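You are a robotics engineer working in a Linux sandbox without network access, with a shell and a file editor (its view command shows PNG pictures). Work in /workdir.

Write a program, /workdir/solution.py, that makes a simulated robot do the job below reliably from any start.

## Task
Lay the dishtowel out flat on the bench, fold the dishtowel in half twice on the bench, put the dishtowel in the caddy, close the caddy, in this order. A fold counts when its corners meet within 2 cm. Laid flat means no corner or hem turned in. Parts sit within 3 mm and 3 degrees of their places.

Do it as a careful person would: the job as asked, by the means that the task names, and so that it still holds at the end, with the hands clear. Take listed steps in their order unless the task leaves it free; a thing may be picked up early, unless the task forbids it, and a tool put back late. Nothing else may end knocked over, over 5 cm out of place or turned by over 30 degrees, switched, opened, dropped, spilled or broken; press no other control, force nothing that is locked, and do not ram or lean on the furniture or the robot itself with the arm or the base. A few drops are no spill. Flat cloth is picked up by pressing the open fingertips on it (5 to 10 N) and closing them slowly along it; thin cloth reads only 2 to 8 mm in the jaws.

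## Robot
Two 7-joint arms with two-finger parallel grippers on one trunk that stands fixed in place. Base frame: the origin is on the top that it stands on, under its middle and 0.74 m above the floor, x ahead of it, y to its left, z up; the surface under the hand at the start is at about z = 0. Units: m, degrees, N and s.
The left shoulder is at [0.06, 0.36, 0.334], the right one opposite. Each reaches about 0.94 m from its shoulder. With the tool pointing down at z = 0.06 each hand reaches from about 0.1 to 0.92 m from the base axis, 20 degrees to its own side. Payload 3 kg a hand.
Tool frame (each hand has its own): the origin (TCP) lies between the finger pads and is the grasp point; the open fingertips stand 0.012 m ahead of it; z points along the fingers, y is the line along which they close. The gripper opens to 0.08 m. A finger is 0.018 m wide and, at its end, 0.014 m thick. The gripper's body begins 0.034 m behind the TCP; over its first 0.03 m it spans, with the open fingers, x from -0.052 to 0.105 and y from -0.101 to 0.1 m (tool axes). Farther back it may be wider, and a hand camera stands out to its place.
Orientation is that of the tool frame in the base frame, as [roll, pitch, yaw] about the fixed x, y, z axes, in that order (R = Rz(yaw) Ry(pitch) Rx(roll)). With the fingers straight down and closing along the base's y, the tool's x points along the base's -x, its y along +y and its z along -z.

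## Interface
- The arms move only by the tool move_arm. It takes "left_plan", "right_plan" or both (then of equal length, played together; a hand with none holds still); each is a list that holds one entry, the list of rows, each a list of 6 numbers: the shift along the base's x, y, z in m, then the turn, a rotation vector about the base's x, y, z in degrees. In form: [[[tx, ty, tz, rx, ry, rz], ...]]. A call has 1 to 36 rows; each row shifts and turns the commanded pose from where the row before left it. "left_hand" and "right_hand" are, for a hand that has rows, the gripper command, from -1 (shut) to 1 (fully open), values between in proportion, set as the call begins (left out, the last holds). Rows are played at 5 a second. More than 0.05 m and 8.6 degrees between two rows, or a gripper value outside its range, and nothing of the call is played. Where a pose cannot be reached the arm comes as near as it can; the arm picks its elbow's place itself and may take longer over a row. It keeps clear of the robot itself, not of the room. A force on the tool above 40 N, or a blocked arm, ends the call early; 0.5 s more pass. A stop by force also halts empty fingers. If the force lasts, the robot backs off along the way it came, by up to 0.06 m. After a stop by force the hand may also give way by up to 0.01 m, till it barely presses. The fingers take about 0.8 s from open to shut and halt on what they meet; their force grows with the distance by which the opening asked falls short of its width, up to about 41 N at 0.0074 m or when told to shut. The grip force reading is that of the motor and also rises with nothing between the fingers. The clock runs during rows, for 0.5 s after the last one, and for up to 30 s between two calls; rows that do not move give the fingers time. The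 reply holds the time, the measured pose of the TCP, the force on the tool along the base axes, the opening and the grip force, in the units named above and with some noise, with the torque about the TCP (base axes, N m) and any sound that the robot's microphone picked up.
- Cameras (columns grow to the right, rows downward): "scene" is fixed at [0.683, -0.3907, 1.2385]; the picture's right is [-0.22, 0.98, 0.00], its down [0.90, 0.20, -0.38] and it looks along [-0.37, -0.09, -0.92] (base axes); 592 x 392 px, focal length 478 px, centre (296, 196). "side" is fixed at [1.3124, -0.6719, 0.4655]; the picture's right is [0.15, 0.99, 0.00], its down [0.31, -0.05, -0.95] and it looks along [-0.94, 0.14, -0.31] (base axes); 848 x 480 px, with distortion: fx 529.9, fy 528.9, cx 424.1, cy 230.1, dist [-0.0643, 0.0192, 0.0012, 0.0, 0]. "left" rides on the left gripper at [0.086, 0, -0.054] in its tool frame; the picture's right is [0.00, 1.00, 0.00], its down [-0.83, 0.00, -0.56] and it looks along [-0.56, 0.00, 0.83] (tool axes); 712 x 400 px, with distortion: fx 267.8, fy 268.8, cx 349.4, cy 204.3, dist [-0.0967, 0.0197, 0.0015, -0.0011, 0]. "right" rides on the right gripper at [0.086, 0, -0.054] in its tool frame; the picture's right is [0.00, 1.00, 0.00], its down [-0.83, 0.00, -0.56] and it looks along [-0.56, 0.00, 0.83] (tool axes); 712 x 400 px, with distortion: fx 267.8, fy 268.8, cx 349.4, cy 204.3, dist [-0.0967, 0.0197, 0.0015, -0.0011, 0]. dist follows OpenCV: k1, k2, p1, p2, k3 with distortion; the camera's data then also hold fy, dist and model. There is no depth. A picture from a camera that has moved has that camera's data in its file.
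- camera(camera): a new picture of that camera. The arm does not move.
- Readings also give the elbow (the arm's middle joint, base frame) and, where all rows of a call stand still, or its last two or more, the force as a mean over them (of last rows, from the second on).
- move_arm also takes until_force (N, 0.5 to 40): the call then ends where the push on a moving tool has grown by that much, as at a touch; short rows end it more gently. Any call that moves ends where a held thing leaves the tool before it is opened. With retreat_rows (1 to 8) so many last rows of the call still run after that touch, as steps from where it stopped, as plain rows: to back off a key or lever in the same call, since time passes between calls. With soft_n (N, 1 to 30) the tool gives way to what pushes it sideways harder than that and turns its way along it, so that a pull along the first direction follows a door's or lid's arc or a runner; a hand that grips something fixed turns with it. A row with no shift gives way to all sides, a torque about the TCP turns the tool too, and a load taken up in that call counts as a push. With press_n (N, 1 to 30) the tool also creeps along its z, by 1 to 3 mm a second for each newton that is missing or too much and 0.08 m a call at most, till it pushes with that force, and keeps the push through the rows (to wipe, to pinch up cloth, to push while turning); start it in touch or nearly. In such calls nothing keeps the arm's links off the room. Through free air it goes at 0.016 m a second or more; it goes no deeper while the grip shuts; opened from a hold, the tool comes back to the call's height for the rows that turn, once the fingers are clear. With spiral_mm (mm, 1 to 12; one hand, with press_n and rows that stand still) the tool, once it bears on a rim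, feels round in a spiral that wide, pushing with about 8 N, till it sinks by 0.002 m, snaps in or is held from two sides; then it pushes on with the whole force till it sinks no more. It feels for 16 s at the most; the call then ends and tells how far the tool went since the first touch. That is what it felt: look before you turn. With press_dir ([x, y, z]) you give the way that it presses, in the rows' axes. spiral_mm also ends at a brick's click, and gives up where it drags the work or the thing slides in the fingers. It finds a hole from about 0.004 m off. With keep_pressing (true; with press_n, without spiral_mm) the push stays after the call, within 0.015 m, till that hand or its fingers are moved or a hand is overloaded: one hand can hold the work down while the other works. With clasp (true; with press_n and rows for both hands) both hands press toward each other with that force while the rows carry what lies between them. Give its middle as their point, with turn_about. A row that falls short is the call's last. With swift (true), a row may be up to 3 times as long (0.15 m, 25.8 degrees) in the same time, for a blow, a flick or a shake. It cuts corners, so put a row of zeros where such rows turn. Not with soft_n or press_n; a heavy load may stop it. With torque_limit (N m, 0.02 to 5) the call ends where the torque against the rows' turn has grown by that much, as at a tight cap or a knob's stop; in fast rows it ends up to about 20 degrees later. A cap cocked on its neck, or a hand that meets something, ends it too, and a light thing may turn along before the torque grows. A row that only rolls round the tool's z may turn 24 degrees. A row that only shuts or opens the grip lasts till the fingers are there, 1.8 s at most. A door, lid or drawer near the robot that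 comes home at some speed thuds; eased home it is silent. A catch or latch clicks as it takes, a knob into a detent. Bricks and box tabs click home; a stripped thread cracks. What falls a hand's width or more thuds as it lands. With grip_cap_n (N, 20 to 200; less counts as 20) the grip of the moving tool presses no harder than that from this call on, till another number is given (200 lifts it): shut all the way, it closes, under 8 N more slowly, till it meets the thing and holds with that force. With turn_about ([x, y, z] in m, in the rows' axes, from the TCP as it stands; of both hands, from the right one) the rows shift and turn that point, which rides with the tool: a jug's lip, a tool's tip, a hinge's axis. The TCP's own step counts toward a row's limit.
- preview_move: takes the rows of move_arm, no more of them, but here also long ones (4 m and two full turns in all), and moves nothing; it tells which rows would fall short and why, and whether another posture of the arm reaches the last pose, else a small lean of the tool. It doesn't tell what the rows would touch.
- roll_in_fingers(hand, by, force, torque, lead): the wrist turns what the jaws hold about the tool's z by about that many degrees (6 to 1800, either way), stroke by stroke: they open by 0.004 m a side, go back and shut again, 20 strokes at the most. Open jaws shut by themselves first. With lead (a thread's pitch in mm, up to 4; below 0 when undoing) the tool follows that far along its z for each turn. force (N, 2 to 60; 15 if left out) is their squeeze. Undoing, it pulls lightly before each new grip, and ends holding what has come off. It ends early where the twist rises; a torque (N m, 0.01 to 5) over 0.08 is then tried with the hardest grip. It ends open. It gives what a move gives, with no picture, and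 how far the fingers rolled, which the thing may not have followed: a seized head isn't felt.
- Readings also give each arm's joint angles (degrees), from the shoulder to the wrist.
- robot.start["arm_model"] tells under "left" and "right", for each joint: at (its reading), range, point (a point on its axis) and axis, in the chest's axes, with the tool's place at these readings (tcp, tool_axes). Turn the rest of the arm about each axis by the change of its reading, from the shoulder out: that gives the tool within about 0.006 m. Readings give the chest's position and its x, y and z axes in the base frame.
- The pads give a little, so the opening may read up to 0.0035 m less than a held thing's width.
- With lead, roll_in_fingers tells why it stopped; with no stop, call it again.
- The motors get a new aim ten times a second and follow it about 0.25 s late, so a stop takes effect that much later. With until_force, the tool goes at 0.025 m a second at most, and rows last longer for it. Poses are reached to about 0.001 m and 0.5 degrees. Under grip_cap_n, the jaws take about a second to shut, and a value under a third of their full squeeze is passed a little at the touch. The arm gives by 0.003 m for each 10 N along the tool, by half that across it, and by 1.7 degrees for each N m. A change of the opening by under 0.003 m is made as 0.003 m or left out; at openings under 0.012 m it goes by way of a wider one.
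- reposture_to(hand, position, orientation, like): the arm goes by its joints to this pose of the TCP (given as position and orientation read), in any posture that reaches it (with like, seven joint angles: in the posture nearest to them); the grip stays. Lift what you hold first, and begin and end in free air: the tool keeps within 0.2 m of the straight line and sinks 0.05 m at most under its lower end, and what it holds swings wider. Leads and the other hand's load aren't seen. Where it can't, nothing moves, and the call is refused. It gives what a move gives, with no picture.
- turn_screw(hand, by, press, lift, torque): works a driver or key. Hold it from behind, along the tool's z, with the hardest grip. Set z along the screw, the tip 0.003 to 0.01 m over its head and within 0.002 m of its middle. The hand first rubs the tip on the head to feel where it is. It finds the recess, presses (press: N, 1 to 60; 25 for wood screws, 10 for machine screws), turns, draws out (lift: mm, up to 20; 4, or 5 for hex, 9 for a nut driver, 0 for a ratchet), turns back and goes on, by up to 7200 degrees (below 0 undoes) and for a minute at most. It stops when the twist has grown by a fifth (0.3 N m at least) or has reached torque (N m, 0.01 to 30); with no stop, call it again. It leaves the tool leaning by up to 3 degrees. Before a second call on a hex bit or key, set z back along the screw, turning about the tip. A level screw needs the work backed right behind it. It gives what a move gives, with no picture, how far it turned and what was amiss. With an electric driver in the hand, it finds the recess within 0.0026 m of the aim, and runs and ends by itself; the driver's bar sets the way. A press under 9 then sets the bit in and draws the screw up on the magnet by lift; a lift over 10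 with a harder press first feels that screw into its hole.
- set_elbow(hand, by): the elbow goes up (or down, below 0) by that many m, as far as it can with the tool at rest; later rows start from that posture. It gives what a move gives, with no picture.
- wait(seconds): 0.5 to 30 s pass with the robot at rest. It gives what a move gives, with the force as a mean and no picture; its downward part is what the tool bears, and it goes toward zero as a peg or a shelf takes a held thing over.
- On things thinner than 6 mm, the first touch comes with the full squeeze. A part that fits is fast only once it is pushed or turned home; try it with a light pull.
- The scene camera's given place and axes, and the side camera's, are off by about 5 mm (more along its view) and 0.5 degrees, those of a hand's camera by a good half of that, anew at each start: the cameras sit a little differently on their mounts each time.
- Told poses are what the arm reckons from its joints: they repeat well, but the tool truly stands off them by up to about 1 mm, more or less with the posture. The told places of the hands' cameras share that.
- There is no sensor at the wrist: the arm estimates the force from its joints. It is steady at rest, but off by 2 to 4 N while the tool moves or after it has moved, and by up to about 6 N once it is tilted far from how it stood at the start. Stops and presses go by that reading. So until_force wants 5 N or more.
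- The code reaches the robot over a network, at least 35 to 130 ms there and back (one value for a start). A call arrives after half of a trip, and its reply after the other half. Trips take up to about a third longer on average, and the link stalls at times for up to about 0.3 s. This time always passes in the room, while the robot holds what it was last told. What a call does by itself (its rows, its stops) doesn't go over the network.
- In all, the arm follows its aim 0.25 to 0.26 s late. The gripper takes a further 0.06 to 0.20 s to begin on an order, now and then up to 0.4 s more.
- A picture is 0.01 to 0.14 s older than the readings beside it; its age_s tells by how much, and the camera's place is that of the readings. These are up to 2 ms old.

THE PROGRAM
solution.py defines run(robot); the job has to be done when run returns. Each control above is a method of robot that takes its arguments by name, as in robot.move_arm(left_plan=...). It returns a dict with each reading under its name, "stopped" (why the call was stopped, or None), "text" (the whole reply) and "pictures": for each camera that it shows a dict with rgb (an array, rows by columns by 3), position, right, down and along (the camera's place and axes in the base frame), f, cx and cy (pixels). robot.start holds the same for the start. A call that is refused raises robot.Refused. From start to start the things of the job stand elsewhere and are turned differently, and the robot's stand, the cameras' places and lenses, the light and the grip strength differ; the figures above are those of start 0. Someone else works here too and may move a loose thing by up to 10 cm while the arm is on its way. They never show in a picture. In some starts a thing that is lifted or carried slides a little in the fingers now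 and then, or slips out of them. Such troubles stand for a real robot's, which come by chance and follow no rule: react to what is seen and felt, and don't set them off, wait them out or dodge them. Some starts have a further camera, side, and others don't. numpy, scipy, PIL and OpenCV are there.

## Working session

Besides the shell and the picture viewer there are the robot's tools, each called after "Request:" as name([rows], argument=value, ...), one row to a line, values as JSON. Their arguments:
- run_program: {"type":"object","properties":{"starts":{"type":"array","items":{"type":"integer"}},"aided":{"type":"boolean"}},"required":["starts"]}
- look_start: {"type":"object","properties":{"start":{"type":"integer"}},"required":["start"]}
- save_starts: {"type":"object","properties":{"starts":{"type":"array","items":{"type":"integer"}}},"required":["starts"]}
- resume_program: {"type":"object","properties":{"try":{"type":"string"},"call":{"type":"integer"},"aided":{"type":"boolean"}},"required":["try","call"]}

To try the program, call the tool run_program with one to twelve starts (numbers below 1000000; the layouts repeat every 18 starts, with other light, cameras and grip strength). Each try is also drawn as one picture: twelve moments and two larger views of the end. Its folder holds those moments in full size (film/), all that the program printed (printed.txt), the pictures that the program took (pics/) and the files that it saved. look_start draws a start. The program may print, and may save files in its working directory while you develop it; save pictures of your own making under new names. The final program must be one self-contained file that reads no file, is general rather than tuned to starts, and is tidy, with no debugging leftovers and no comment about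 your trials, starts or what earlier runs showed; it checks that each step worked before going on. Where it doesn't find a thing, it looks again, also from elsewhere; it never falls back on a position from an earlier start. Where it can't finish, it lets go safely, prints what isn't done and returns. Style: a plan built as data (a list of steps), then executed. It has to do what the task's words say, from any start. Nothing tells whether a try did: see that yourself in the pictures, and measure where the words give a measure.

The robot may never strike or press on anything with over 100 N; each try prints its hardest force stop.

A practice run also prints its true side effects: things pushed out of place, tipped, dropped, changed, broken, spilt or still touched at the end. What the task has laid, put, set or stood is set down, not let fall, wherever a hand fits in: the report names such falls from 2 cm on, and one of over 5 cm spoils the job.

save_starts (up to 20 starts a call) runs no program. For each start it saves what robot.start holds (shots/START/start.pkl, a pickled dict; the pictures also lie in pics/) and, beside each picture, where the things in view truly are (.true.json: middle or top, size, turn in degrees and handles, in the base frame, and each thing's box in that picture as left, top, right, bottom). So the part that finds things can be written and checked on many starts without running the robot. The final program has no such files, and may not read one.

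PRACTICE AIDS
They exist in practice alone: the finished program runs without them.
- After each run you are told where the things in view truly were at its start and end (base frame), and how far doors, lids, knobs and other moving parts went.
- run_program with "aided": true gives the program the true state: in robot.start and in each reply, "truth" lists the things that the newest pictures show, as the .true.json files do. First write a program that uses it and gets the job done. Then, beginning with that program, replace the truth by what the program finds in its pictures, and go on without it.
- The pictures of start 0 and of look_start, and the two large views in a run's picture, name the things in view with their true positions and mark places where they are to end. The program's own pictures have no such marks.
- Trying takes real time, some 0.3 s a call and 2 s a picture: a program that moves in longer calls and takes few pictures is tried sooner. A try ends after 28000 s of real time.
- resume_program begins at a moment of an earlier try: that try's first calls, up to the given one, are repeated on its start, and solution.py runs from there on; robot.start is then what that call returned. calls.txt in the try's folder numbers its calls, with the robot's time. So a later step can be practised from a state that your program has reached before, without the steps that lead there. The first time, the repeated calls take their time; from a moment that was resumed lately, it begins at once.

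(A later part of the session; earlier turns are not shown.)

```bash
cd /workdir && wc -l src/*.py && cat src/a_motion.py
```

```text
  231 src/a_motion.py
  265 src/b_vision.py
  578 src/c_job.py
 1074 total
"""Lays the dishtowel flat, folds it twice, puts it in the caddy and closes the caddy."""
from collections import namedtuple
from contextlib import suppress

import cv2
import numpy as np
from scipy import ndimage, optimize
from scipy.spatial.transform import Rotation

HANDS = ("left", "right")
BASE = {"left": np.array([0.06, 0.36]), "right": np.array([0.06, -0.36])}
SHOULDER_HEIGHT = 0.334
FINGERTIP = 0.012
CLOTH = 0.004
TOWEL = np.array([0.41, 0.296])
BOX = np.array([0.26, 0.20])
BOX_HEIGHTS = {"caddy": (0.0, 0.055), "lid": (0.010, 0.014)}
BENCH_FRONT = 0.542


class Trouble(Exception):
    """A move or a check did not come out as it should."""


class Spoilt(Trouble):
    """The towel has to be laid out anew."""


# ---------------------------------------------------------------- geometry

# The hand camera looks towards yaw and the fingers close across it. A lean tips the
# fingers towards yaw, a roll towards yaw + 90.
Pose = namedtuple("Pose", "p yaw lean roll")
Box = namedtuple("Box", "centre yaw")


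def unit(v):
    return np.asarray(v, float) / max(np.linalg.norm(v), 1e-9)


def heading(degrees):
    return np.array([np.cos(np.radians(degrees)), np.sin(np.radians(degrees))])


def bearing(v):
    return float(np.degrees(np.arctan2(v[1], v[0])))


def apart(a, b):
    return float(np.linalg.norm(np.subtract(a[:2], b[:2])))


def near(angle, to, period=360.0):
    return to + (angle - to + period / 2) % period - period / 2


def at(xy, z, yaw=0.0, lean=0.0, roll=0.0):
    return Pose(np.array([xy[0], xy[1], z], float), float(yaw), float(lean), float(roll))


def lifted(pose, z):
    return at(pose.p, z, *pose[1:])


def axes(pose):
    turn = Rotation.from_euler("yxz", [-pose.lean, pose.roll, pose.yaw], degrees=True)
    return turn.as_matrix() @ np.diag([-1.0, 1.0, -1.0])


def blend(a, b, t, around=None):
    p = a.p + t * (b.p - a.p)
    if around is not None:
        u, v = a.p[:2] - around, b.p[:2] - around
        radius = (1 - t) * np.linalg.norm(u) + t * np.linalg.norm(v)
        p[:2] = around + radius * heading((1 - t) * bearing(u) + t * bearing(v))
    return Pose(p, *(u + t * (v - u) for u, v in zip(a[1:], b[1:])))


def easy_yaw(hand, p):
    """The yaw at which the last joint stands in the middle of its range."""
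    return bearing(p[:2] - BASE[hand]) + (45 if hand == "right" else -45)


def reachable(hand, pose):
    fingers = axes(pose)[:, 2]
    flange = pose.p - 0.21 * fingers - np.r_[BASE[hand], SHOULDER_HEIGHT]
    wrist = flange - 0.088 * unit(flange - fingers * (flange @ fingers))
    return 0.235 < np.linalg.norm(wrist) < 0.70 and abs(pose.yaw - easy_yaw(hand, pose.p)) < 150


def within_reach(hand, pose):
    """The pose, moved away from the shoulder if it lies too close to it."""
    outward = np.r_[unit(pose.p[:2] - BASE[hand]), 0.0]
    poses = (pose._replace(p=pose.p + shift * outward) for shift in np.arange(0, 0.3, 0.01))
    return next((moved for moved in poses if reachable(hand, moved)), pose)


def hand_points(pose):
    """Points on the gripper's body, with its camera, on the side of the fingers."""
    lines = (-0.052, 0.101), (0.0, 0.101), (0.05, 0.101), (0.115, 0.035)
    return pose.p + np.array([(x, y, -0.034) for x, half in lines for y in np.linspace(-half, half, 5)]) @ axes(pose).T


def mismatch(a, b):
    """How far the corners of two boxes are from each other."""
    return np.linalg.norm(box_corners(a) - box_corners(Box(b.centre, near(b.yaw, a.yaw, 180))), axis=1).max()


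def box_corners(box):
    u, v = BOX[0] / 2 * heading(box.yaw), BOX[1] / 2 * heading(box.yaw + 90)
    return box.centre + np.array([u + v, u - v, -u - v, -u + v])


def outside_box(points, box, rounding=0.01):
    """How far points lie outside the footprint of the caddy or its lid (below 0: inside)."""
    q = (np.asarray(points)[..., :2] - box.centre) @ np.c_[heading(box.yaw), heading(box.yaw + 90)]
    q = np.abs(q) - BOX / 2 + rounding
    return np.linalg.norm(np.maximum(q, 0), axis=-1) + np.minimum(q.max(-1), 0) - rounding


# ---------------------------------------------------------------- arms

class Arms:
    def __init__(self, robot):
        self.robot = robot
        self.now = dict(robot.start)

    def position(self, hand):
        return np.array(self.now[hand + "_position"], float)

    def rotation(self, hand):
        return Rotation.from_euler("xyz", self.now[hand + "_orientation"], degrees=True).as_matrix()

    def pose(self, hand):
        turn = Rotation.from_matrix(self.rotation(hand) @ np.diag([-1.0, 1.0, -1.0]))
        pitch, roll, yaw = turn.as_euler("yxz", degrees=True)
        p = self.position(hand)
        return Pose(p, near(yaw, easy_yaw(hand, p)), -pitch, roll)

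    def gap(self, hand):
        return self.now[hand + "_finger_gap"]

    def push(self, hand):
        return self.now[hand + "_contact_force"][2]

    def holds(self, hand):
        return 0.0012 < self.gap(hand) < 0.026

    def call(self, control, **arguments):
        try:
            reply = getattr(self.robot, control)(**arguments)
        except self.robot.Refused as refusal:
            raise Trouble(f"{control} was refused: {refusal}") from None
        self.now.update(reply)
        return reply

    def play(self, rows, gap=None, **options):
        for first in range(0, len(next(iter(rows.values()))), 36):
            plans = {hand + "_plan": [part[first:first + 36]] for hand, part in rows.items()}
            grips = {} if gap is None else {hand + "_hand": float(np.clip(gap / 0.04 - 1, -1, 1)) for hand in rows}
            stopped = self.call("move_arm", **plans, **grips, **options)["stopped"]
            if stopped:
                return stopped
        return None

    def rest(self, hands, rows=1, gap=None, **options):
        return self.play({hand: [[0.0] * 6] * rows for hand in hands}, gap, **options)

    def move(self, ways, gap=None, step=0.045, swing=False, feel=None, **options):
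        """Takes the hands through their poses together. With feel (N), tells if a touch ended the move."""
        ways = {hand: [self.pose(hand)] + ([way] if isinstance(way, Pose) else list(way)) for hand, way in ways.items()}
        trails = {hand: [] for hand in ways}
        for leg in range(1, len(next(iter(ways.values())))):
            legs = {hand: (way[leg - 1], way[leg], BASE[hand] if swing else None) for hand, way in ways.items()}
            count = 1
            for a, b, around in legs.values():
                line = [blend(a, b, t, around).p for t in np.linspace(0, 1, 9)]
                length = 8 * np.linalg.norm(np.diff(line, axis=0), axis=1).max()
                count = max(count, int(np.ceil(max(length / step, np.linalg.norm(np.subtract(b[1:], a[1:])) / 8))))
            for hand, (a, b, around) in legs.items():
                trails[hand] += [blend(a, b, (i + 1) / count, around) for i in range(count)]
        rows = {hand: self.rows(hand, trail) for hand, trail in trails.items()}
        stopped = self.play(rows, gap, **options, **({"until_force": feel} if feel else {}))
        if stopped and feel and "force" in stopped:
            return True
        if stopped:
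            raise Trouble(stopped)
        for hand, way in ways.items():
            if np.linalg.norm(self.position(hand) - way[-1].p) > 0.014:
                raise Trouble(f"the {hand} hand fell short of its pose")
        return False

    def rows(self, hand, trail):
        p, r, rows = self.position(hand), self.rotation(hand), []
        for pose in trail:
            turn = Rotation.from_matrix(axes(pose) @ r.T).as_rotvec(degrees=True)
            turn *= min(1.0, 8.5 / max(np.linalg.norm(turn), 1e-9))
            rows.append([*map(float, pose.p - p), *map(float, turn)])
            p, r = pose.p, Rotation.from_rotvec(turn, degrees=True).as_matrix() @ r
        return rows

    def rise(self, hands, z=0.11):
        low = {hand: within_reach(hand, lifted(self.pose(hand), z)) for hand in hands if self.position(hand)[2] < z - 0.015}
        if low:
            self.move(low)

    def travel(self, poses, gap=None):
        """Takes empty hands to poses in free air and leaves their elbows up."""
        self.rise(poses)
        try:
            self.move(poses, gap, swing=True)
        except Trouble:
            if self.now["stopped"]:
                raise
        for hand, pose in poses.items():
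            if self.wound_up(hand) or np.linalg.norm(self.position(hand) - pose.p) > 0.007:
                self.reposture(hand, pose)

    def wound_up(self, hand):
        sideways = (self.now[hand + "_elbow"][:2] - BASE[hand]) @ heading(easy_yaw(hand, self.position(hand))
                                                                         + (45 if hand == "right" else 135))
        return abs(self.now[hand + "_joint angles"][2]) > 60 or abs(sideways) > 0.17

    def reposture(self, hand, pose):
        azimuth, side = bearing(pose.p[:2] - BASE[hand]), 1 if hand == "right" else -1
        self.call("reposture_to", hand=hand, position=pose.p.tolist(),
                  orientation=Rotation.from_matrix(axes(pose)).as_euler("xyz", degrees=True).tolist(),
                  like=[side * azimuth, 10.0, 0.0, 115.0, 0.0, 55.0, side * (azimuth - pose.yaw)])
```

```bash
cd /workdir && cat src/b_vision.py
```

```text
# ---------------------------------------------------------------- pictures

def colour_cast(picture):
    """The tint of a camera, from a picture that is mostly bench and wall."""
    rgb = cv2.GaussianBlur(np.asarray(picture["rgb"], np.float32), (0, 0), 2)[::4, ::4].reshape(-1, 3) + 1
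    tints = rgb / rgb.mean(1, keepdims=True)
    tints = tints[(rgb.max(1) < 245) & (rgb.mean(1) > np.percentile(rgb.mean(1), 25))]
    cast = np.median(tints, 0)
    for _ in range(3):
        distance = np.linalg.norm(tints - cast, axis=1)
        cast = tints[distance <= np.percentile(distance, 40)].mean(0)
    return cast


class View:
    """A picture with its camera. mount is the camera's shift (m) and turn (rad) on its holder, cast its tint."""

    def __init__(self, picture, mount, cast):
        self.rgb = cv2.GaussianBlur(np.asarray(picture["rgb"] / cast, np.float32), (0, 0), 0.7)
        self.told = np.array(picture["position"]), np.array([picture["right"], picture["down"], picture["along"]])
        self.matrix = np.array([[picture["f"], 0, picture["cx"]],
                                [0, picture.get("fy", picture["f"]), picture["cy"]], [0, 0, 1]], float)
        self.dist = np.array(picture.get("dist", [0] * 5), float)
        self.remount(mount)

    def remount(self, mount):
        self.origin = self.told[0] + mount[:3] @ self.told[1]
        self.axes = Rotation.from_rotvec(np.array(mount[3:])).as_matrix() @ self.told[1]

    def project(self, points):
        q = (np.asarray(points, float) - self.origin) @ self.axes.T
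        depth = np.maximum(q[..., 2], 1e-6)
        x, y = q[..., 0] / depth, q[..., 1] / depth
        k1, k2, p1, p2, k3 = self.dist
        r = np.minimum(x * x + y * y, 5.0)
        s = 1 + r * (k1 + r * (k2 + r * k3))
        u = x * s + 2 * p1 * x * y + p2 * (r + 2 * x * x)
        v = y * s + p1 * (r + 2 * y * y) + 2 * p2 * x * y
        return np.stack([u, v], -1) * self.matrix.diagonal()[:2] + self.matrix[:2, 2] - 0.5

    def sights(self, pixels):
        """The lines of sight through pixels, in the camera's axes."""
        flat = np.asarray(pixels, float).reshape(-1, 1, 2) + 0.5
        flat = cv2.undistortPointsIter(flat, self.matrix, self.dist, None, None, (3, 30, 1e-9)).reshape(-1, 2)
        return np.c_[flat, np.ones(len(flat))]

    def on_level(self, sights, z):
        d = sights @ self.axes
        return self.origin[:2] + d[:, :2] * ((z - self.origin[2]) / np.minimum(d[:, 2:], -1e-3))

    def in_the_clear(self, pixels):
        """Which pixels lie away from the picture's border and from the hand's own fingers."""
        u, v = np.asarray(pixels, float).T
        right, down = ((np.c_[u, v] - self.matrix[:2, 2]) / self.matrix[0, 0]).T
        fingers = (down > 0.29) & (np.abs(right) < 0.35 + 0.9 * down)
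        return (u > 3) & (v > 3) & (u < self.rgb.shape[1] - 4) & (v < self.rgb.shape[0] - 4) & ~fingers

    def yellow(self):
        r, g, b = np.moveaxis(self.rgb, -1, 0)
        return (np.minimum(r, g) - b) / (np.maximum(r, g) + 8)

    def teal_shapes(self):
        """For each teal thing, the lines of sight that graze it."""
        r, g, b = np.moveaxis(self.rgb, -1, 0)
        teal = np.minimum(g, b) - r
        labels, count = ndimage.label(teal > 0.22 * (np.maximum(g, b) + 8))
        edge = cv2.resize(teal - 0.5 * ndimage.grey_dilation(teal, 5), None, fx=3, fy=3, interpolation=cv2.INTER_CUBIC)
        covered = ndimage.binary_dilation(self.yellow() > 0.25, iterations=2)
        shapes = []
        for label in np.nonzero(np.bincount(labels.ravel())[1:] > 1200)[0] + 1:
            blob = np.kron(labels == label, np.ones((3, 3), np.uint8))
            inner, outer = (change(blob, np.ones((11, 11))) > 0 for change in (cv2.erode, cv2.dilate))
            mask = (inner | (outer & (edge > 0))).astype(np.uint8)
            ring = max(cv2.findContours(mask, cv2.RETR_EXTERNAL, cv2.CHAIN_APPROX_NONE)[0], key=len)[::6, 0]
            pixels = (ring - 1) / 3
            clear = self.in_the_clear(pixels)
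            usable = clear & ~covered[ring[:, 1] // 3, ring[:, 0] // 3]
            if usable.sum() > 20:
                shapes.append(Shape(self, self.sights(pixels), usable, clear.mean() > 0.93))
        return shapes

    def lowest_cloth(self, xy):
        """The height of the lowest point of the towel, which hangs over xy."""
        yellow = self.yellow()
        pixels = np.argwhere(ndimage.binary_propagation(yellow > 0.45, mask=yellow > 0.22))[:, ::-1]
        if len(pixels) > 200:
            d = self.sights(pixels) @ self.axes
            points = self.origin + d * (xy[1] - self.origin[1]) / d[:, 1:2]
            heights = np.sort(points[np.abs(points[:, 0] - xy[0]) < 0.12, 2])
            if len(heights) > 200:
                return heights[3]
        raise Trouble("the hanging towel is not in view")

    def from_above(self, image, low, high, z, cell):
        x, y = np.meshgrid(np.arange(low[0], high[0], cell), np.arange(low[1], high[1], cell), indexing="ij")
        pixels = self.project(np.stack([x, y, np.full_like(x, z)], -1)).astype(np.float32)
        return cv2.remap(image, pixels[..., 0], pixels[..., 1], cv2.INTER_LINEAR)


class Shape:
    """The silhouette of the caddy or of its lid."""

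    def __init__(self, view, sights, usable, whole):
        self.view, self.sights, self.whole = view, sights[usable], whole
        centre, size, angle = cv2.minAreaRect(view.on_level(sights, 0.03).astype(np.float32))
        self.rough = Box(np.array(centre), angle + (0 if size[0] > size[1] else 90))

    def misfit(self, box, heights):
        return np.min([outside_box(self.view.on_level(self.sights, z), box) for z in np.linspace(*heights, 4)], 0)

    def fit(self, heights):
        """The best place for a box that spans these heights, and how far the silhouette is off it."""
        best = optimize.least_squares(lambda v: self.misfit(Box(v[:2], v[2]), heights),
                                      np.r_[self.rough.centre, self.rough.yaw], loss="soft_l1", f_scale=0.001,
                                      x_scale=[0.001, 0.001, 0.5])
        return Box(best.x[:2], near(best.x[2], 0, 180)), float(np.percentile(np.abs(best.fun), 70))


def camera_mount(shapes, box, heights):
    """How a hand camera sits on its holder, from its views of one box."""
    scale = np.array([0.003] * 3 + [0.005] * 3 + [0.001, 0.001, 0.5, 0.0005])

    def misfit(v):
        mount, place = (v * scale)[:6], (v * scale)[6:]
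        for shape in shapes:
            shape.view.remount(mount)
        moved = Box(box.centre + place[:2], box.yaw + place[2])
        return np.concatenate([(shape.misfit(moved, heights) - place[3]) / 0.001 for shape in shapes]
                              + [v[:6], v[9:]])

    return (optimize.least_squares(misfit, np.zeros(10), loss="soft_l1").x * scale)[:6]


Corner = namedtuple("Corner", "tip inward flaw sides")


class Outline:
    """The towel's silhouette, taken as lying at height z."""

    CELL = 0.001

    def __init__(self, view, z=CLOTH):
        self.view, self.z, self.area = view, z, 0.0
        yellow = view.yellow()
        pixels = np.argwhere(yellow > 0.38)[::7]
        if len(pixels) < 40:
            return
        spots = view.on_level(view.sights(pixels[:, ::-1]), z)
        on_bench = (spots[:, 0] < BENCH_FRONT) & (np.linalg.norm(spots - view.origin[:2], axis=1) < 0.7)
        if on_bench.sum() < 40:
            return
        level = 0.55 * np.median(yellow[tuple(pixels[on_bench].T)])
        self.low = spots[on_bench].min(0) - 0.03
        self.high = np.minimum(spots[on_bench].max(0) + 0.03, [BENCH_FRONT + 0.05, np.inf])
        top = view.from_above(yellow, self.low, self.high, z, self.CELL)
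        labels, count = ndimage.label(top > level)
        sizes = np.bincount(labels[top > max(level, 0.38)], minlength=count + 1)
        if sizes.max() < 1000:
            return
        self.mask = ndimage.binary_fill_holes(labels == sizes.argmax())
        self.points = self.low + np.argwhere(self.mask) * self.CELL
        self.area, self.centre = len(self.points) * self.CELL ** 2, self.points.mean(0)
        self.depth = ndimage.distance_transform_edt(np.pad(self.mask, 1))[1:-1, 1:-1] * self.CELL
        ring = max(cv2.findContours(self.mask.astype(np.uint8), cv2.RETR_EXTERNAL, cv2.CHAIN_APPROX_NONE)[0], key=len)
        ring = ndimage.gaussian_filter1d(ring[:, 0, ::-1].astype(float), 1.0, axis=0, mode="wrap")
        if cv2.contourArea(ring.astype(np.float32), True) < 0:
            ring = ring[::-1]
        ring = np.r_[ring, ring[:1]]
        run = np.r_[0, np.cumsum(np.linalg.norm(np.diff(ring, axis=0), axis=1))]
        ring = np.stack([np.interp(np.arange(int(run[-1])), run, ring[:, i]) for i in (0, 1)], 1)
        self.ring = self.low + ring * self.CELL

    def sample(self, image, points):
        return ndimage.map_coordinates(image, np.moveaxis((points - self.low) / self.CELL, -1, 0), order=1)

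    def corner_at(self, i):
        """The corner at this point of the ring. Its flaw is small where two straight hems meet squarely."""
        count, sides = len(self.ring), []
        for sign in (-1, 1):
            part = self.ring[(i + sign * np.arange(6, 45)) % count]
            middle = part.mean(0)
            way = np.linalg.svd(part - middle, full_matrices=False)[2][0]
            way *= np.sign(way @ (part[-1] - part[0]))
            sides.append((middle, way, np.abs((part - middle) @ [way[1], -way[0]]).max()))
        (m, u, crooked_u), (k, v, crooked_v) = sides
        angle = (bearing(u) - bearing(v)) % 360
        tip, blunt = self.ring[i], 0.02
        if 20 < angle < 160:
            crossing = m + u * np.linalg.solve(np.c_[u, -v], k - m)[0]
            blunt = np.linalg.norm(self.ring[(i + np.arange(-8, 9)) % count] - crossing, axis=1).min()
            tip = crossing if blunt < 0.005 else tip
        flaw = abs(angle - 90) / 10 + blunt / 0.002 + max(crooked_u, crooked_v) / 0.001
        inward = unit(self.points[np.linalg.norm(self.points - tip, axis=1) < 0.06].mean(0) - tip)
        return Corner(tip, inward, flaw, (u, v))

    def corners(self):
        bend = 0
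        for span in (10, 25):
            u, v = np.roll(self.ring, span, 0) - self.ring, np.roll(self.ring, -span, 0) - self.ring
            bend = bend + np.degrees(np.arctan2(u[:, 1], u[:, 0]) - np.arctan2(v[:, 1], v[:, 0])) % 360 / 2
        peaks = np.nonzero((bend == ndimage.minimum_filter1d(bend, 31, mode="wrap")) & (bend < 145))[0]
        corners = (self.corner_at(i) for i in peaks if self.ring[i, 0] < BENCH_FRONT)
        return sorted(corners, key=lambda corner: corner.flaw)

    def farthest(self, point):
        return self.corner_at(int(np.linalg.norm(self.ring - point[:2], axis=1).argmax()))

    def seams(self):
        """How much darker than the cloth around it each spot is: hems and folds show as dark lines."""
        light = np.log(self.view.rgb[..., :2].mean(2) + 4)
        light = self.view.from_above(light, self.low, self.high, self.z, self.CELL)
        weight = (self.depth > 0.003).astype(np.float32)
        fine, broad = (cv2.GaussianBlur(light * weight, (0, 0), s) / (cv2.GaussianBlur(weight, (0, 0), s) + 1e-6)
                       for s in (1.3, 7))
        return (broad - fine) * weight

    def hem_in_view(self, tip, way, length=0.24):
        """The share of a hem that nothing covers, followed from its corner."""
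        seams = self.seams()
        seams[self.mask & (self.depth <= 0.003)] = 1
        along, across = np.arange(0, length, 0.004), np.arange(-0.04, 0.0401, 0.001)
        strip = tip + along[:, None, None] * way + across[:, None] * np.array([-way[1], way[0]])
        best = np.where(np.abs(across) < 0.004, 0.0, -np.inf)
        for row in np.clip(self.sample(seams, strip) / 0.04, 0, 1):
            best = np.maximum(best, ndimage.maximum_filter1d(best, 3) - 0.2) + row
        return best.max() / len(along)

    def oblong(self):
        """The smallest rectangle round it: middle, direction of its length (towards +y), length and width."""
        centre, size, angle = cv2.minAreaRect(self.ring.astype(np.float32))
        return np.array(centre), heading(near(angle + (0 if size[0] > size[1] else 90), 90, 180)), max(size), min(size)

    def end(self, way, side):
        """The corner of a strip where its end towards way meets its edge towards side."""
        along, across = self.ring @ way, self.ring @ side
        last = along > np.percentile(along, 98) - 0.05
        middle = (across[last].min() + across[last].max()) / 2
        reach = np.median(along[last & (np.abs(across - middle) < 0.045)])
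        return reach * way + np.median(across[(np.abs(along - reach + 0.03) < 0.02) & (across > middle)]) * side

    def whole(self):
        return self.view.in_the_clear(self.view.project(np.c_[self.ring, np.full(len(self.ring), self.z)])).all()

    def is_covered(self, corner):
        """Whether the edge of another layer runs across a corner."""
        line = corner.tip + np.arange(0.015, 0.075, 0.001)[:, None] * corner.inward
        seams, aside = self.seams(), 0.006 * heading(bearing(corner.inward) + 90)
        return np.median([self.sample(seams, line + k * aside).max() for k in (-1, 0, 1)]) > 0.1

    def overhangs(self, left, right):
        """Whether it lies spread from these two corners to the bench's edge and hangs over it."""
        depth = BENCH_FRONT - (left[0] + right[0]) / 2
        front = self.points[abs(self.points[:, 0] - BENCH_FRONT + 0.01) < 0.003]
        return (0.2 < depth < TOWEL[1] + 0.005 and self.area > 0.97 * TOWEL[0] * depth
                and len(front) > 0 and np.ptp(front[:, 1]) > TOWEL[0] - 0.02)

    def is_flat(self):
        """Whether it shows its full size, out to all four corners, and lies wholly on the bench."""
        centre, along, length, width = self.oblong()
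        u, v = length / 2 * along, width / 2 * heading(bearing(along) + 90)
        missing = max(np.linalg.norm(self.ring - centre - k, axis=1).min() for k in (u + v, u - v, v - u, -u - v))
        return (self.area > 0.98 * TOWEL.prod() and missing < 0.016 and width > TOWEL[1] - 0.006
                and self.ring[:, 0].max() < BENCH_FRONT)
```

```bash
cd /workdir && sed -n 1,330p src/c_job.py
```

```text
# ---------------------------------------------------------------- the job

# The towel is worked on with its length along y, where both hands reach its ends.
WORK = np.array([0.38, -0.44])
HANG = at((0.41, -0.225), 0.55)
LEFT_END = -0.235
FREE_Y = -0.70
LID_ASIDE = Box(np.array([0.40, -0.81]), 0.0)
CADDY_IN_LINE = Box(np.array([0.39, 0.06]), -90.0)
PARKED = {"left": at((0.48, 0.40), 0.30, -40), "right": at((0.42, -0.55), 0.30)}
LOOKOUTS = [(0.35, -0.40), (0.10, -0.75), (0.35, 0.0), (0.35, -0.75), (0.25, -0.20), (0.35, 0.20)]
HANDLE_HEIGHT = 0.029
LID_SEAT = 0.047
RIM = BOX_HEIGHTS["caddy"][1]
PRESS = 9.0

# Ways (x, z) of two hands that lay down what hangs between them; True: towards the robot.
DIAGONAL_WAYS = {True: [(0.47, 0.31), (0.51, 0.27), (0.48, 0.19), (0.40, 0.10), (0.285, 0.045)],
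                 False: [(0.32, 0.31), (0.27, 0.27), (0.31, 0.19), (0.38, 0.10), (0.50, 0.045)]}
HEM_WAYS = {True: [(0.48, 0.33), (0.53, 0.31), (0.52, 0.26), (0.45, 0.19), (0.34, 0.09), (0.275, 0.035)],
            False: [(0.32, 0.33), (0.275, 0.30), (0.28, 0.25), (0.34, 0.18), (0.44, 0.08), (0.495, 0.035)]}
# A towel that is already spread may end with its pinched corners over the bench's edge, where they drop open.
EDGE_WAY = HEM_WAYS[False][:-1] + [(0.545, 0.035)]
BACK_HEM = 0.226
CREASE_WAY = [(0.45, 0.10), (0.52, 0.18), (0.54, 0.165), (0.535, 0.135), (0.48, 0.11), (0.41, 0.065), (0.345, 0.035)]
# The way (along the caddy from its middle, z) of the hand that draws the folded towel into it.
STOW_WAY = [(-0.35, 0.05), (-0.23, 0.105), (-0.09, 0.105), (-0.02, 0.085), (0.04, 0.06), (0.075, 0.045), (0.082, 0.034)]


FOLD_VARIANTS = [(0.015, 0.004, 3, 0.06), (0.03, 0.004, 4, 0.06), (0.02, 0.004, 5, 0.048)]


class Job:
    def __init__(self, robot):
        self.arms = Arms(robot)
        self.mounts = {hand: np.zeros(6) for hand in HANDS}
        self.casts = {}
        self.boxes = {}
        self.towel_spot = None
        self.caddy_home = None
        self.wall = -0.96

    # ------------------------------------------------------------ looking

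    def picture(self, hand):
        picture = self.arms.call("camera", camera=hand)["pictures"][hand]
        if hand not in self.casts:
            self.casts[hand] = colour_cast(picture)
        return View(picture, self.mounts[hand], self.casts[hand])

    def look(self, spot, z=0.30, yaw=0.0):
        xy = np.clip(spot + 0.04 * heading(yaw), [0.0, self.wall + 0.12], [0.52, 0.15])
        self.arms.travel({"right": within_reach("right", at(xy, z, yaw, -22))})
        return self.picture("right")

    def park(self, hand):
        if apart(self.arms.position(hand), PARKED[hand].p) > 0.02:
            self.arms.travel({hand: PARKED[hand]})

    def find_box(self, kind):
        """Looks down on the caddy or its lid, and elsewhere until all of it is in view."""
        self.park("left")
        known = self.boxes.get(kind)
        spots = ([known.centre] if known else []) + [np.array(spot) for spot in LOOKOUTS]
        for count in range(14):
            if not spots:
                break
            spot = spots.pop(0)
            for shape in self.look(spot, 0.30 + 0.03 * (count % 2)).teal_shapes():
                fits = {name: shape.fit(heights) for name, heights in BOX_HEIGHTS.items()}
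                name = min(fits, key=lambda name: fits[name][1])
                box, error = fits[name]
                log('  shape', name, shape.whole, box.centre, box.yaw, {k: round(v[1] * 1000, 1) for k, v in fits.items()})  # dev
                if shape.whole and error < 0.006:
                    self.boxes[name] = Box(box.centre, near(box.yaw, -45, 180))
                    self.wall = min(self.wall, box_corners(box)[:, 1].min())
                    if name == kind and apart(box.centre, spot) < 0.04:
                        log_box(kind, box)  # dev
                        return self.boxes[kind]
                    if name == kind:
                        spots.insert(0, box.centre)
                elif (shape.rough.centre[0] < BENCH_FRONT and apart(shape.rough.centre, spot) > 0.03 and count < 6
                      and all(apart(shape.rough.centre, seen.centre) > 0.15 for seen in self.boxes.values())):
                    spots.insert(0, shape.rough.centre)
        raise Trouble(f"the {kind} is not to be found")

    def find_towel(self, z=CLOTH):
        self.park("left")
        spots = ([] if self.towel_spot is None else [self.towel_spot]) + [np.array(spot) for spot in LOOKOUTS]
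        for spot in spots:
            for again in range(3):
                towel = Outline(self.look(spot, 0.31), z)
                if not towel.area:
                    break
                self.towel_spot = towel.oblong()[0]
                if again == 2 or (towel.whole() and apart(self.towel_spot, spot) < 0.07):
                    self.wall = min(self.wall, towel.ring[:, 1].min() + 0.02)
                    log('TOWEL', towel.area / TOWEL.prod(), *towel.oblong(), np.round([k.flaw for k in towel.corners()[:5]], 1))  # dev
                    return towel
                spot = self.towel_spot
        raise Trouble("the towel is not to be found")

    # ------------------------------------------------------------ cloth in the hands

    def free(self, hand, pose):
        """Whether the hand reaches a pose near the bench, clear of the walls and of the caddy."""
        points, caddy = hand_points(pose), self.boxes["caddy"]
        low = points[points[:, 2] < RIM + 0.004]
        fingers = outside_box(pose.p[:2] + np.outer([-0.035, 0.035], heading(pose.yaw + 90)), caddy)
        return (reachable(hand, pose) and reachable(hand, lifted(pose, 0.11))
                and points[:, 1].min() > self.wall and points[:, 0].min() > -0.2
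                and (outside_box(low, caddy) > 0.004).all() and abs(fingers.sum()) > 0.03 and (abs(fingers) > 0.015).all())

    def corner_grip(self, hand, corner, either_way=False):
        """A free pose in which the fingers gather a corner along its middle line, or None."""
        spot, side = corner.tip + 0.05 * corner.inward, 1 if hand == "right" else -1
        for twist in (0, 18, -18, 35, -35):
            for lean in (0, -20, 20, -35):
                for sign in (side, -side)[:1 + either_way]:
                    yaw = near(bearing(corner.inward) - 90 * sign + twist, easy_yaw(hand, spot))
                    pose = at(spot, FINGERTIP + CLOTH, yaw, lean, 2 * sign)
                    if self.free(hand, pose):
                        return pose
        return None

    def any_grip(self, towel, corners):
        """A grip at the first of these corners that allows one, else anywhere on the towel."""
        for corner in corners:
            pose = self.corner_grip("right", corner, either_way=True)
            if pose:
                return pose
        for spot in towel.points[np.argsort(-towel.depth[towel.mask])[::150]]:
            for yaw in (0, 90, -90, 45, -45):
                for lean in (0, -20):
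                    if self.free("right", at(spot, 0.027, yaw, lean)):
                        return at(spot, 0.027, yaw, lean)
        raise Trouble("the towel is out of reach")

    def touch(self, poses, gap, rumpled=0.0):
        """Presses the open fingertips on the cloth. Onto rumpled cloth they feel their way from that much higher."""
        arms = self.arms
        if not all(poses.values()):
            raise Trouble("there is no room for the hand at the towel")
        log('PINCH', {h: np.r_[q.p, q[1:]].round(3).tolist() for h, q in poses.items()})  # dev
        arms.travel({hand: lifted(pose, 0.11) for hand, pose in poses.items()}, gap)
        arms.move({hand: lifted(pose, pose.p[2] + max(rumpled, 0.012)) for hand, pose in poses.items()})
        if rumpled:
            arms.move({hand: lifted(pose, pose.p[2] - 0.003) for hand, pose in poses.items()}, step=0.004, feel=5)
        else:
            arms.move(poses)
        for _ in range(4):
            arms.rest(poses, 4 if rumpled else 5, press_n=PRESS)
            if all(arms.push(hand) > PRESS - 2 for hand in poses):
                return

    def pinch(self, poses, gap=0.06, rumpled=0.0):
        """Shuts the fingers along the cloth and tells if all hands have some. If not, they open again."""
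        self.touch(poses, gap, rumpled)
        self.arms.rest(poses, gap=0.0)
        if all(self.arms.gap(hand) > 0.0025 for hand in poses):
            return True
        log('NOTE miss')  # dev
        self.arms.rest(poses, gap=gap)
        return False

    def check_hold(self, hands):
        for hand in hands:
            if not self.arms.holds(hand):
                raise Trouble(f"the {hand} hand holds nothing")

    def carry(self, ways, **options):
        touched = self.arms.move(ways, **options)
        self.check_hold(ways)
        return touched

    def release(self, hands, z=0.028):
        self.arms.move({hand: lifted(self.arms.pose(hand), z) for hand in hands})
        self.arms.rest(hands, gap=0.06)
        self.arms.rise(hands)

    def let_go(self):
        """Sets down whatever the hands hold, well on the bench, and lifts them."""
        arms = self.arms
        poses = {hand: arms.pose(hand) for hand in HANDS if arms.holds(hand)}
        with suppress(Trouble):
            if any(pose.p[2] > 0.12 or pose.p[0] > 0.5 for pose in poses.values()):
                arms.move({hand: at((HANG.p[0], np.clip(pose.p[1], -0.62, -0.25)), 0.12, pose.yaw)
                           for hand, pose in poses.items()}, swing=True)
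            if poses:
                arms.move({hand: lifted(arms.pose(hand), 0.028) for hand in poses}, step=0.005, feel=5)
        for hand in HANDS:
            with suppress(Trouble):
                if arms.gap(hand) < 0.03:
                    arms.rest([hand], gap=0.04)
                arms.rise([hand])

    # ------------------------------------------------------------ laying the towel flat

    def hang_and_trail(self):
        """Lets the towel hang from the right hand and lays it down with its lowest point to the left."""
        pose, (x, y, z) = self.arms.pose("right"), HANG.p
        self.carry({"right": [lifted(pose, 0.2), at((x, np.clip(pose.p[1], -0.55, y)), 0.34), HANG]}, swing=True)
        self.arms.travel({"left": at((x, 0.15), 0.19, -90, 48)}, gap=0.08)
        length = float(np.clip(z + 0.01 - self.picture("left").lowest_cloth(HANG.p), 0.2, 0.49))
        log('HANG', length, z - min(c[2] for c in true()['own_corners']) if true() else 0)  # dev
        self.towel_spot = WORK
        self.carry({"right": [at((x, y + 0.02), length + 0.025), at((x, y - 0.45 * length), 0.58 * length),
                              at((x, y - 0.02 - length), 0.10)]})
        return length

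    def outline(self, view, z=CLOTH):
        towel = Outline(view, z)
        if not towel.area:
            raise Trouble("the towel is not in view")
        return towel

    def take_tip(self):
        """The left hand takes the far end of what the right hand has laid down, unless another layer covers it."""
        for _ in range(3):
            self.arms.travel({"left": at((HANG.p[0], LEFT_END + 0.01), 0.24, -80, -10)})
            towel = self.outline(self.picture("left"))
            tip = towel.farthest(self.arms.position("right"))
            tip = next((corner for corner in towel.corners() if corner.flaw < 4 and apart(corner.tip, tip.tip) < 0.03), tip)
            log('TIP', tip.tip, tip.flaw + 100 * towel.is_covered(tip), bearing(tip.inward), apart(tip.tip, self.arms.position('right')))  # dev
            pose = self.corner_grip("left", tip)
            if towel.is_covered(tip) or not pose:
                return False
            if self.pinch({"left": pose}, rumpled=0.025):
                return True
        return False

    def take_diagonal(self, towel):
        """Gets opposite corners into the hands: the lowest point of a hanging towel is a corner."""
        corners = towel.corners()
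        for _ in range(6):
            caught = self.pinch({"right": self.any_grip(towel, corners)}, rumpled=0.055)
            if caught and self.hang_and_trail() > 0.42 and self.take_tip():
                return
            last = self.arms.position("right")
            if caught:
                self.release(["right"], 0.04)
            towel = self.find_towel()
            corners = sorted(towel.corners(), key=lambda corner: corner.flaw - 20 * apart(corner.tip, last))
        raise Trouble("no corner of the towel came to hand")

    def stretch_and_lay(self, way, slack, yaws):
        """Draws the towel taut between the hands, takes both along a way and returns how far apart they are."""
        arms, x, z = self.arms, 0.42, way[0][1]

        def poses(x, z, span):
            return {"left": at((x, LEFT_END), z, yaws[0], 10 * (x > 0.54)), "right": at((x, LEFT_END - span), z, yaws[1], -18)}

        self.carry({hand: [lifted(arms.pose(hand), 0.07), poses(x, 0.2, slack)[hand], poses(x, z, slack)[hand]]
                    for hand in HANDS}, swing=True)
        if not self.carry({"right": poses(x, z, slack + 0.17)["right"]}, step=0.01, feel=5):
            raise Trouble("the towel did not come taut")
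        span = arms.position("left")[1] - arms.position("right")[1] - 0.008
        log('SPAN', span)  # dev
        self.towel_spot = WORK
        self.carry({hand: [poses(x, z, span)[hand] for x, z in way] for hand in HANDS}, step=0.04)
        return span

    def long_hem_corner(self, towel, held, span):
        """The corner that a long hem, lying on top, joins to the held one, or None."""
        for corner in towel.corners():
            hem = max(corner.sides, key=lambda side: side @ (held - corner.tip))
            if corner.flaw < 6: log('  cand', corner.tip, 'flaw %.1f dist %.2f off %.3f seen %.2f aim %.2f' % (corner.flaw, apart(corner.tip, held) / span, corner.tip[0] - held[0], towel.hem_in_view(corner.tip, hem), hem @ unit(held - corner.tip)))  # dev
            if (corner.flaw < 4 and 0.66 < apart(corner.tip, held) / span < 1.05 and abs(corner.tip[0] - held[0]) > 0.1
                    and hem @ unit(held - corner.tip) > 0.93 and towel.hem_in_view(corner.tip, hem) > 0.7
                    and self.corner_grip("right", corner)):
                return corner
        return None

    def take_long_hem(self, towel):
        """Gets both ends of a long hem into the hands. Returns whether to lay it towards the robot."""
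        arms = self.arms
        self.take_diagonal(towel)
        for backward in (True, False, True):
            slack = min(apart(arms.position("left"), arms.position("right")) - 0.04, 0.36)
            span = self.stretch_and_lay(DIAGONAL_WAYS[backward], slack, (0, 0))
            self.release(["right"], 0.032)
            for _ in range(3):
                towel, held = self.outline(self.look(WORK + [0.01, -0.04])), arms.position("left")[:2]
                corner = self.long_hem_corner(towel, held, span)
                if self.pinch({"right": self.corner_grip("right", corner or towel.farthest(held))}, rumpled=0.025):
                    break
            self.check_hold(HANDS)
            if corner:
                return not backward
        raise Trouble("no long hem came to hand")

    def open_hem(self, towel):
        """The corners of a long hem that both hands can take, the front one first, or None."""
        corners = sorted((corner for corner in towel.corners() if corner.flaw < 4), key=lambda corner: -corner.tip[0])
        for left in corners:
            for right in corners:
                hem = left.tip - right.tip
                if (towel.area > 0.65 * TOWEL.prod() and abs(np.linalg.norm(hem) - TOWEL[0]) < 0.015 and hem[1] > 0.33
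                        and self.corner_grip("left", left) and self.corner_grip("right", right)):
                    return {"left": left, "right": right}
        return None

    def draw_back(self, hem):
        """Slides the spread towel wholly onto the bench, with the fingertips near its back hem."""
        def poses(left, along):
            inside = left + 0.045 * heading(bearing(along) - 90)
            return {"left": at(inside - 0.045 * along, 0.018, bearing(along) - 260),
                    "right": at(inside - (TOWEL[0] - 0.045) * along, 0.02, bearing(along) - 90, -15)}

        self.touch(poses(hem["left"].tip, unit(hem["left"].tip - hem["right"].tip)), 0.03)
        goals = poses(np.array([BACK_HEM, LEFT_END]), heading(90))
        self.arms.move({hand: lifted(goals[hand], self.arms.position(hand)[2]) for hand in HANDS}, step=0.01,
                       press_n=PRESS - 2, press_dir=[0, 0, -1])
        self.arms.rise(HANDS)

    def lay_again(self, towel, hem):
        for hand in HANDS:
            self.pinch({hand: self.corner_grip(hand, hem[hand])}, rumpled=0.015)
            self.check_hold([hand])
        backward = towel.centre[0] > (hem["left"].tip[0] + hem["right"].tip[0]) / 2
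        log('LAY', 'backward' if backward else 'forward', 'again')  # dev
        self.lay_by_hem(backward, towel.area > 0.9 * TOWEL.prod())

    def lay_by_hem(self, backward, over_edge=False):
        slack = min(apart(self.arms.position("left"), self.arms.position("right")) - 0.02, 0.27)
        way = EDGE_WAY if over_edge and not backward else HEM_WAYS[bool(backward)]
        self.stretch_and_lay(way, slack, (0, -30) if backward else (-15, 15))
        self.release(HANDS)

    def lay_flat(self):
```

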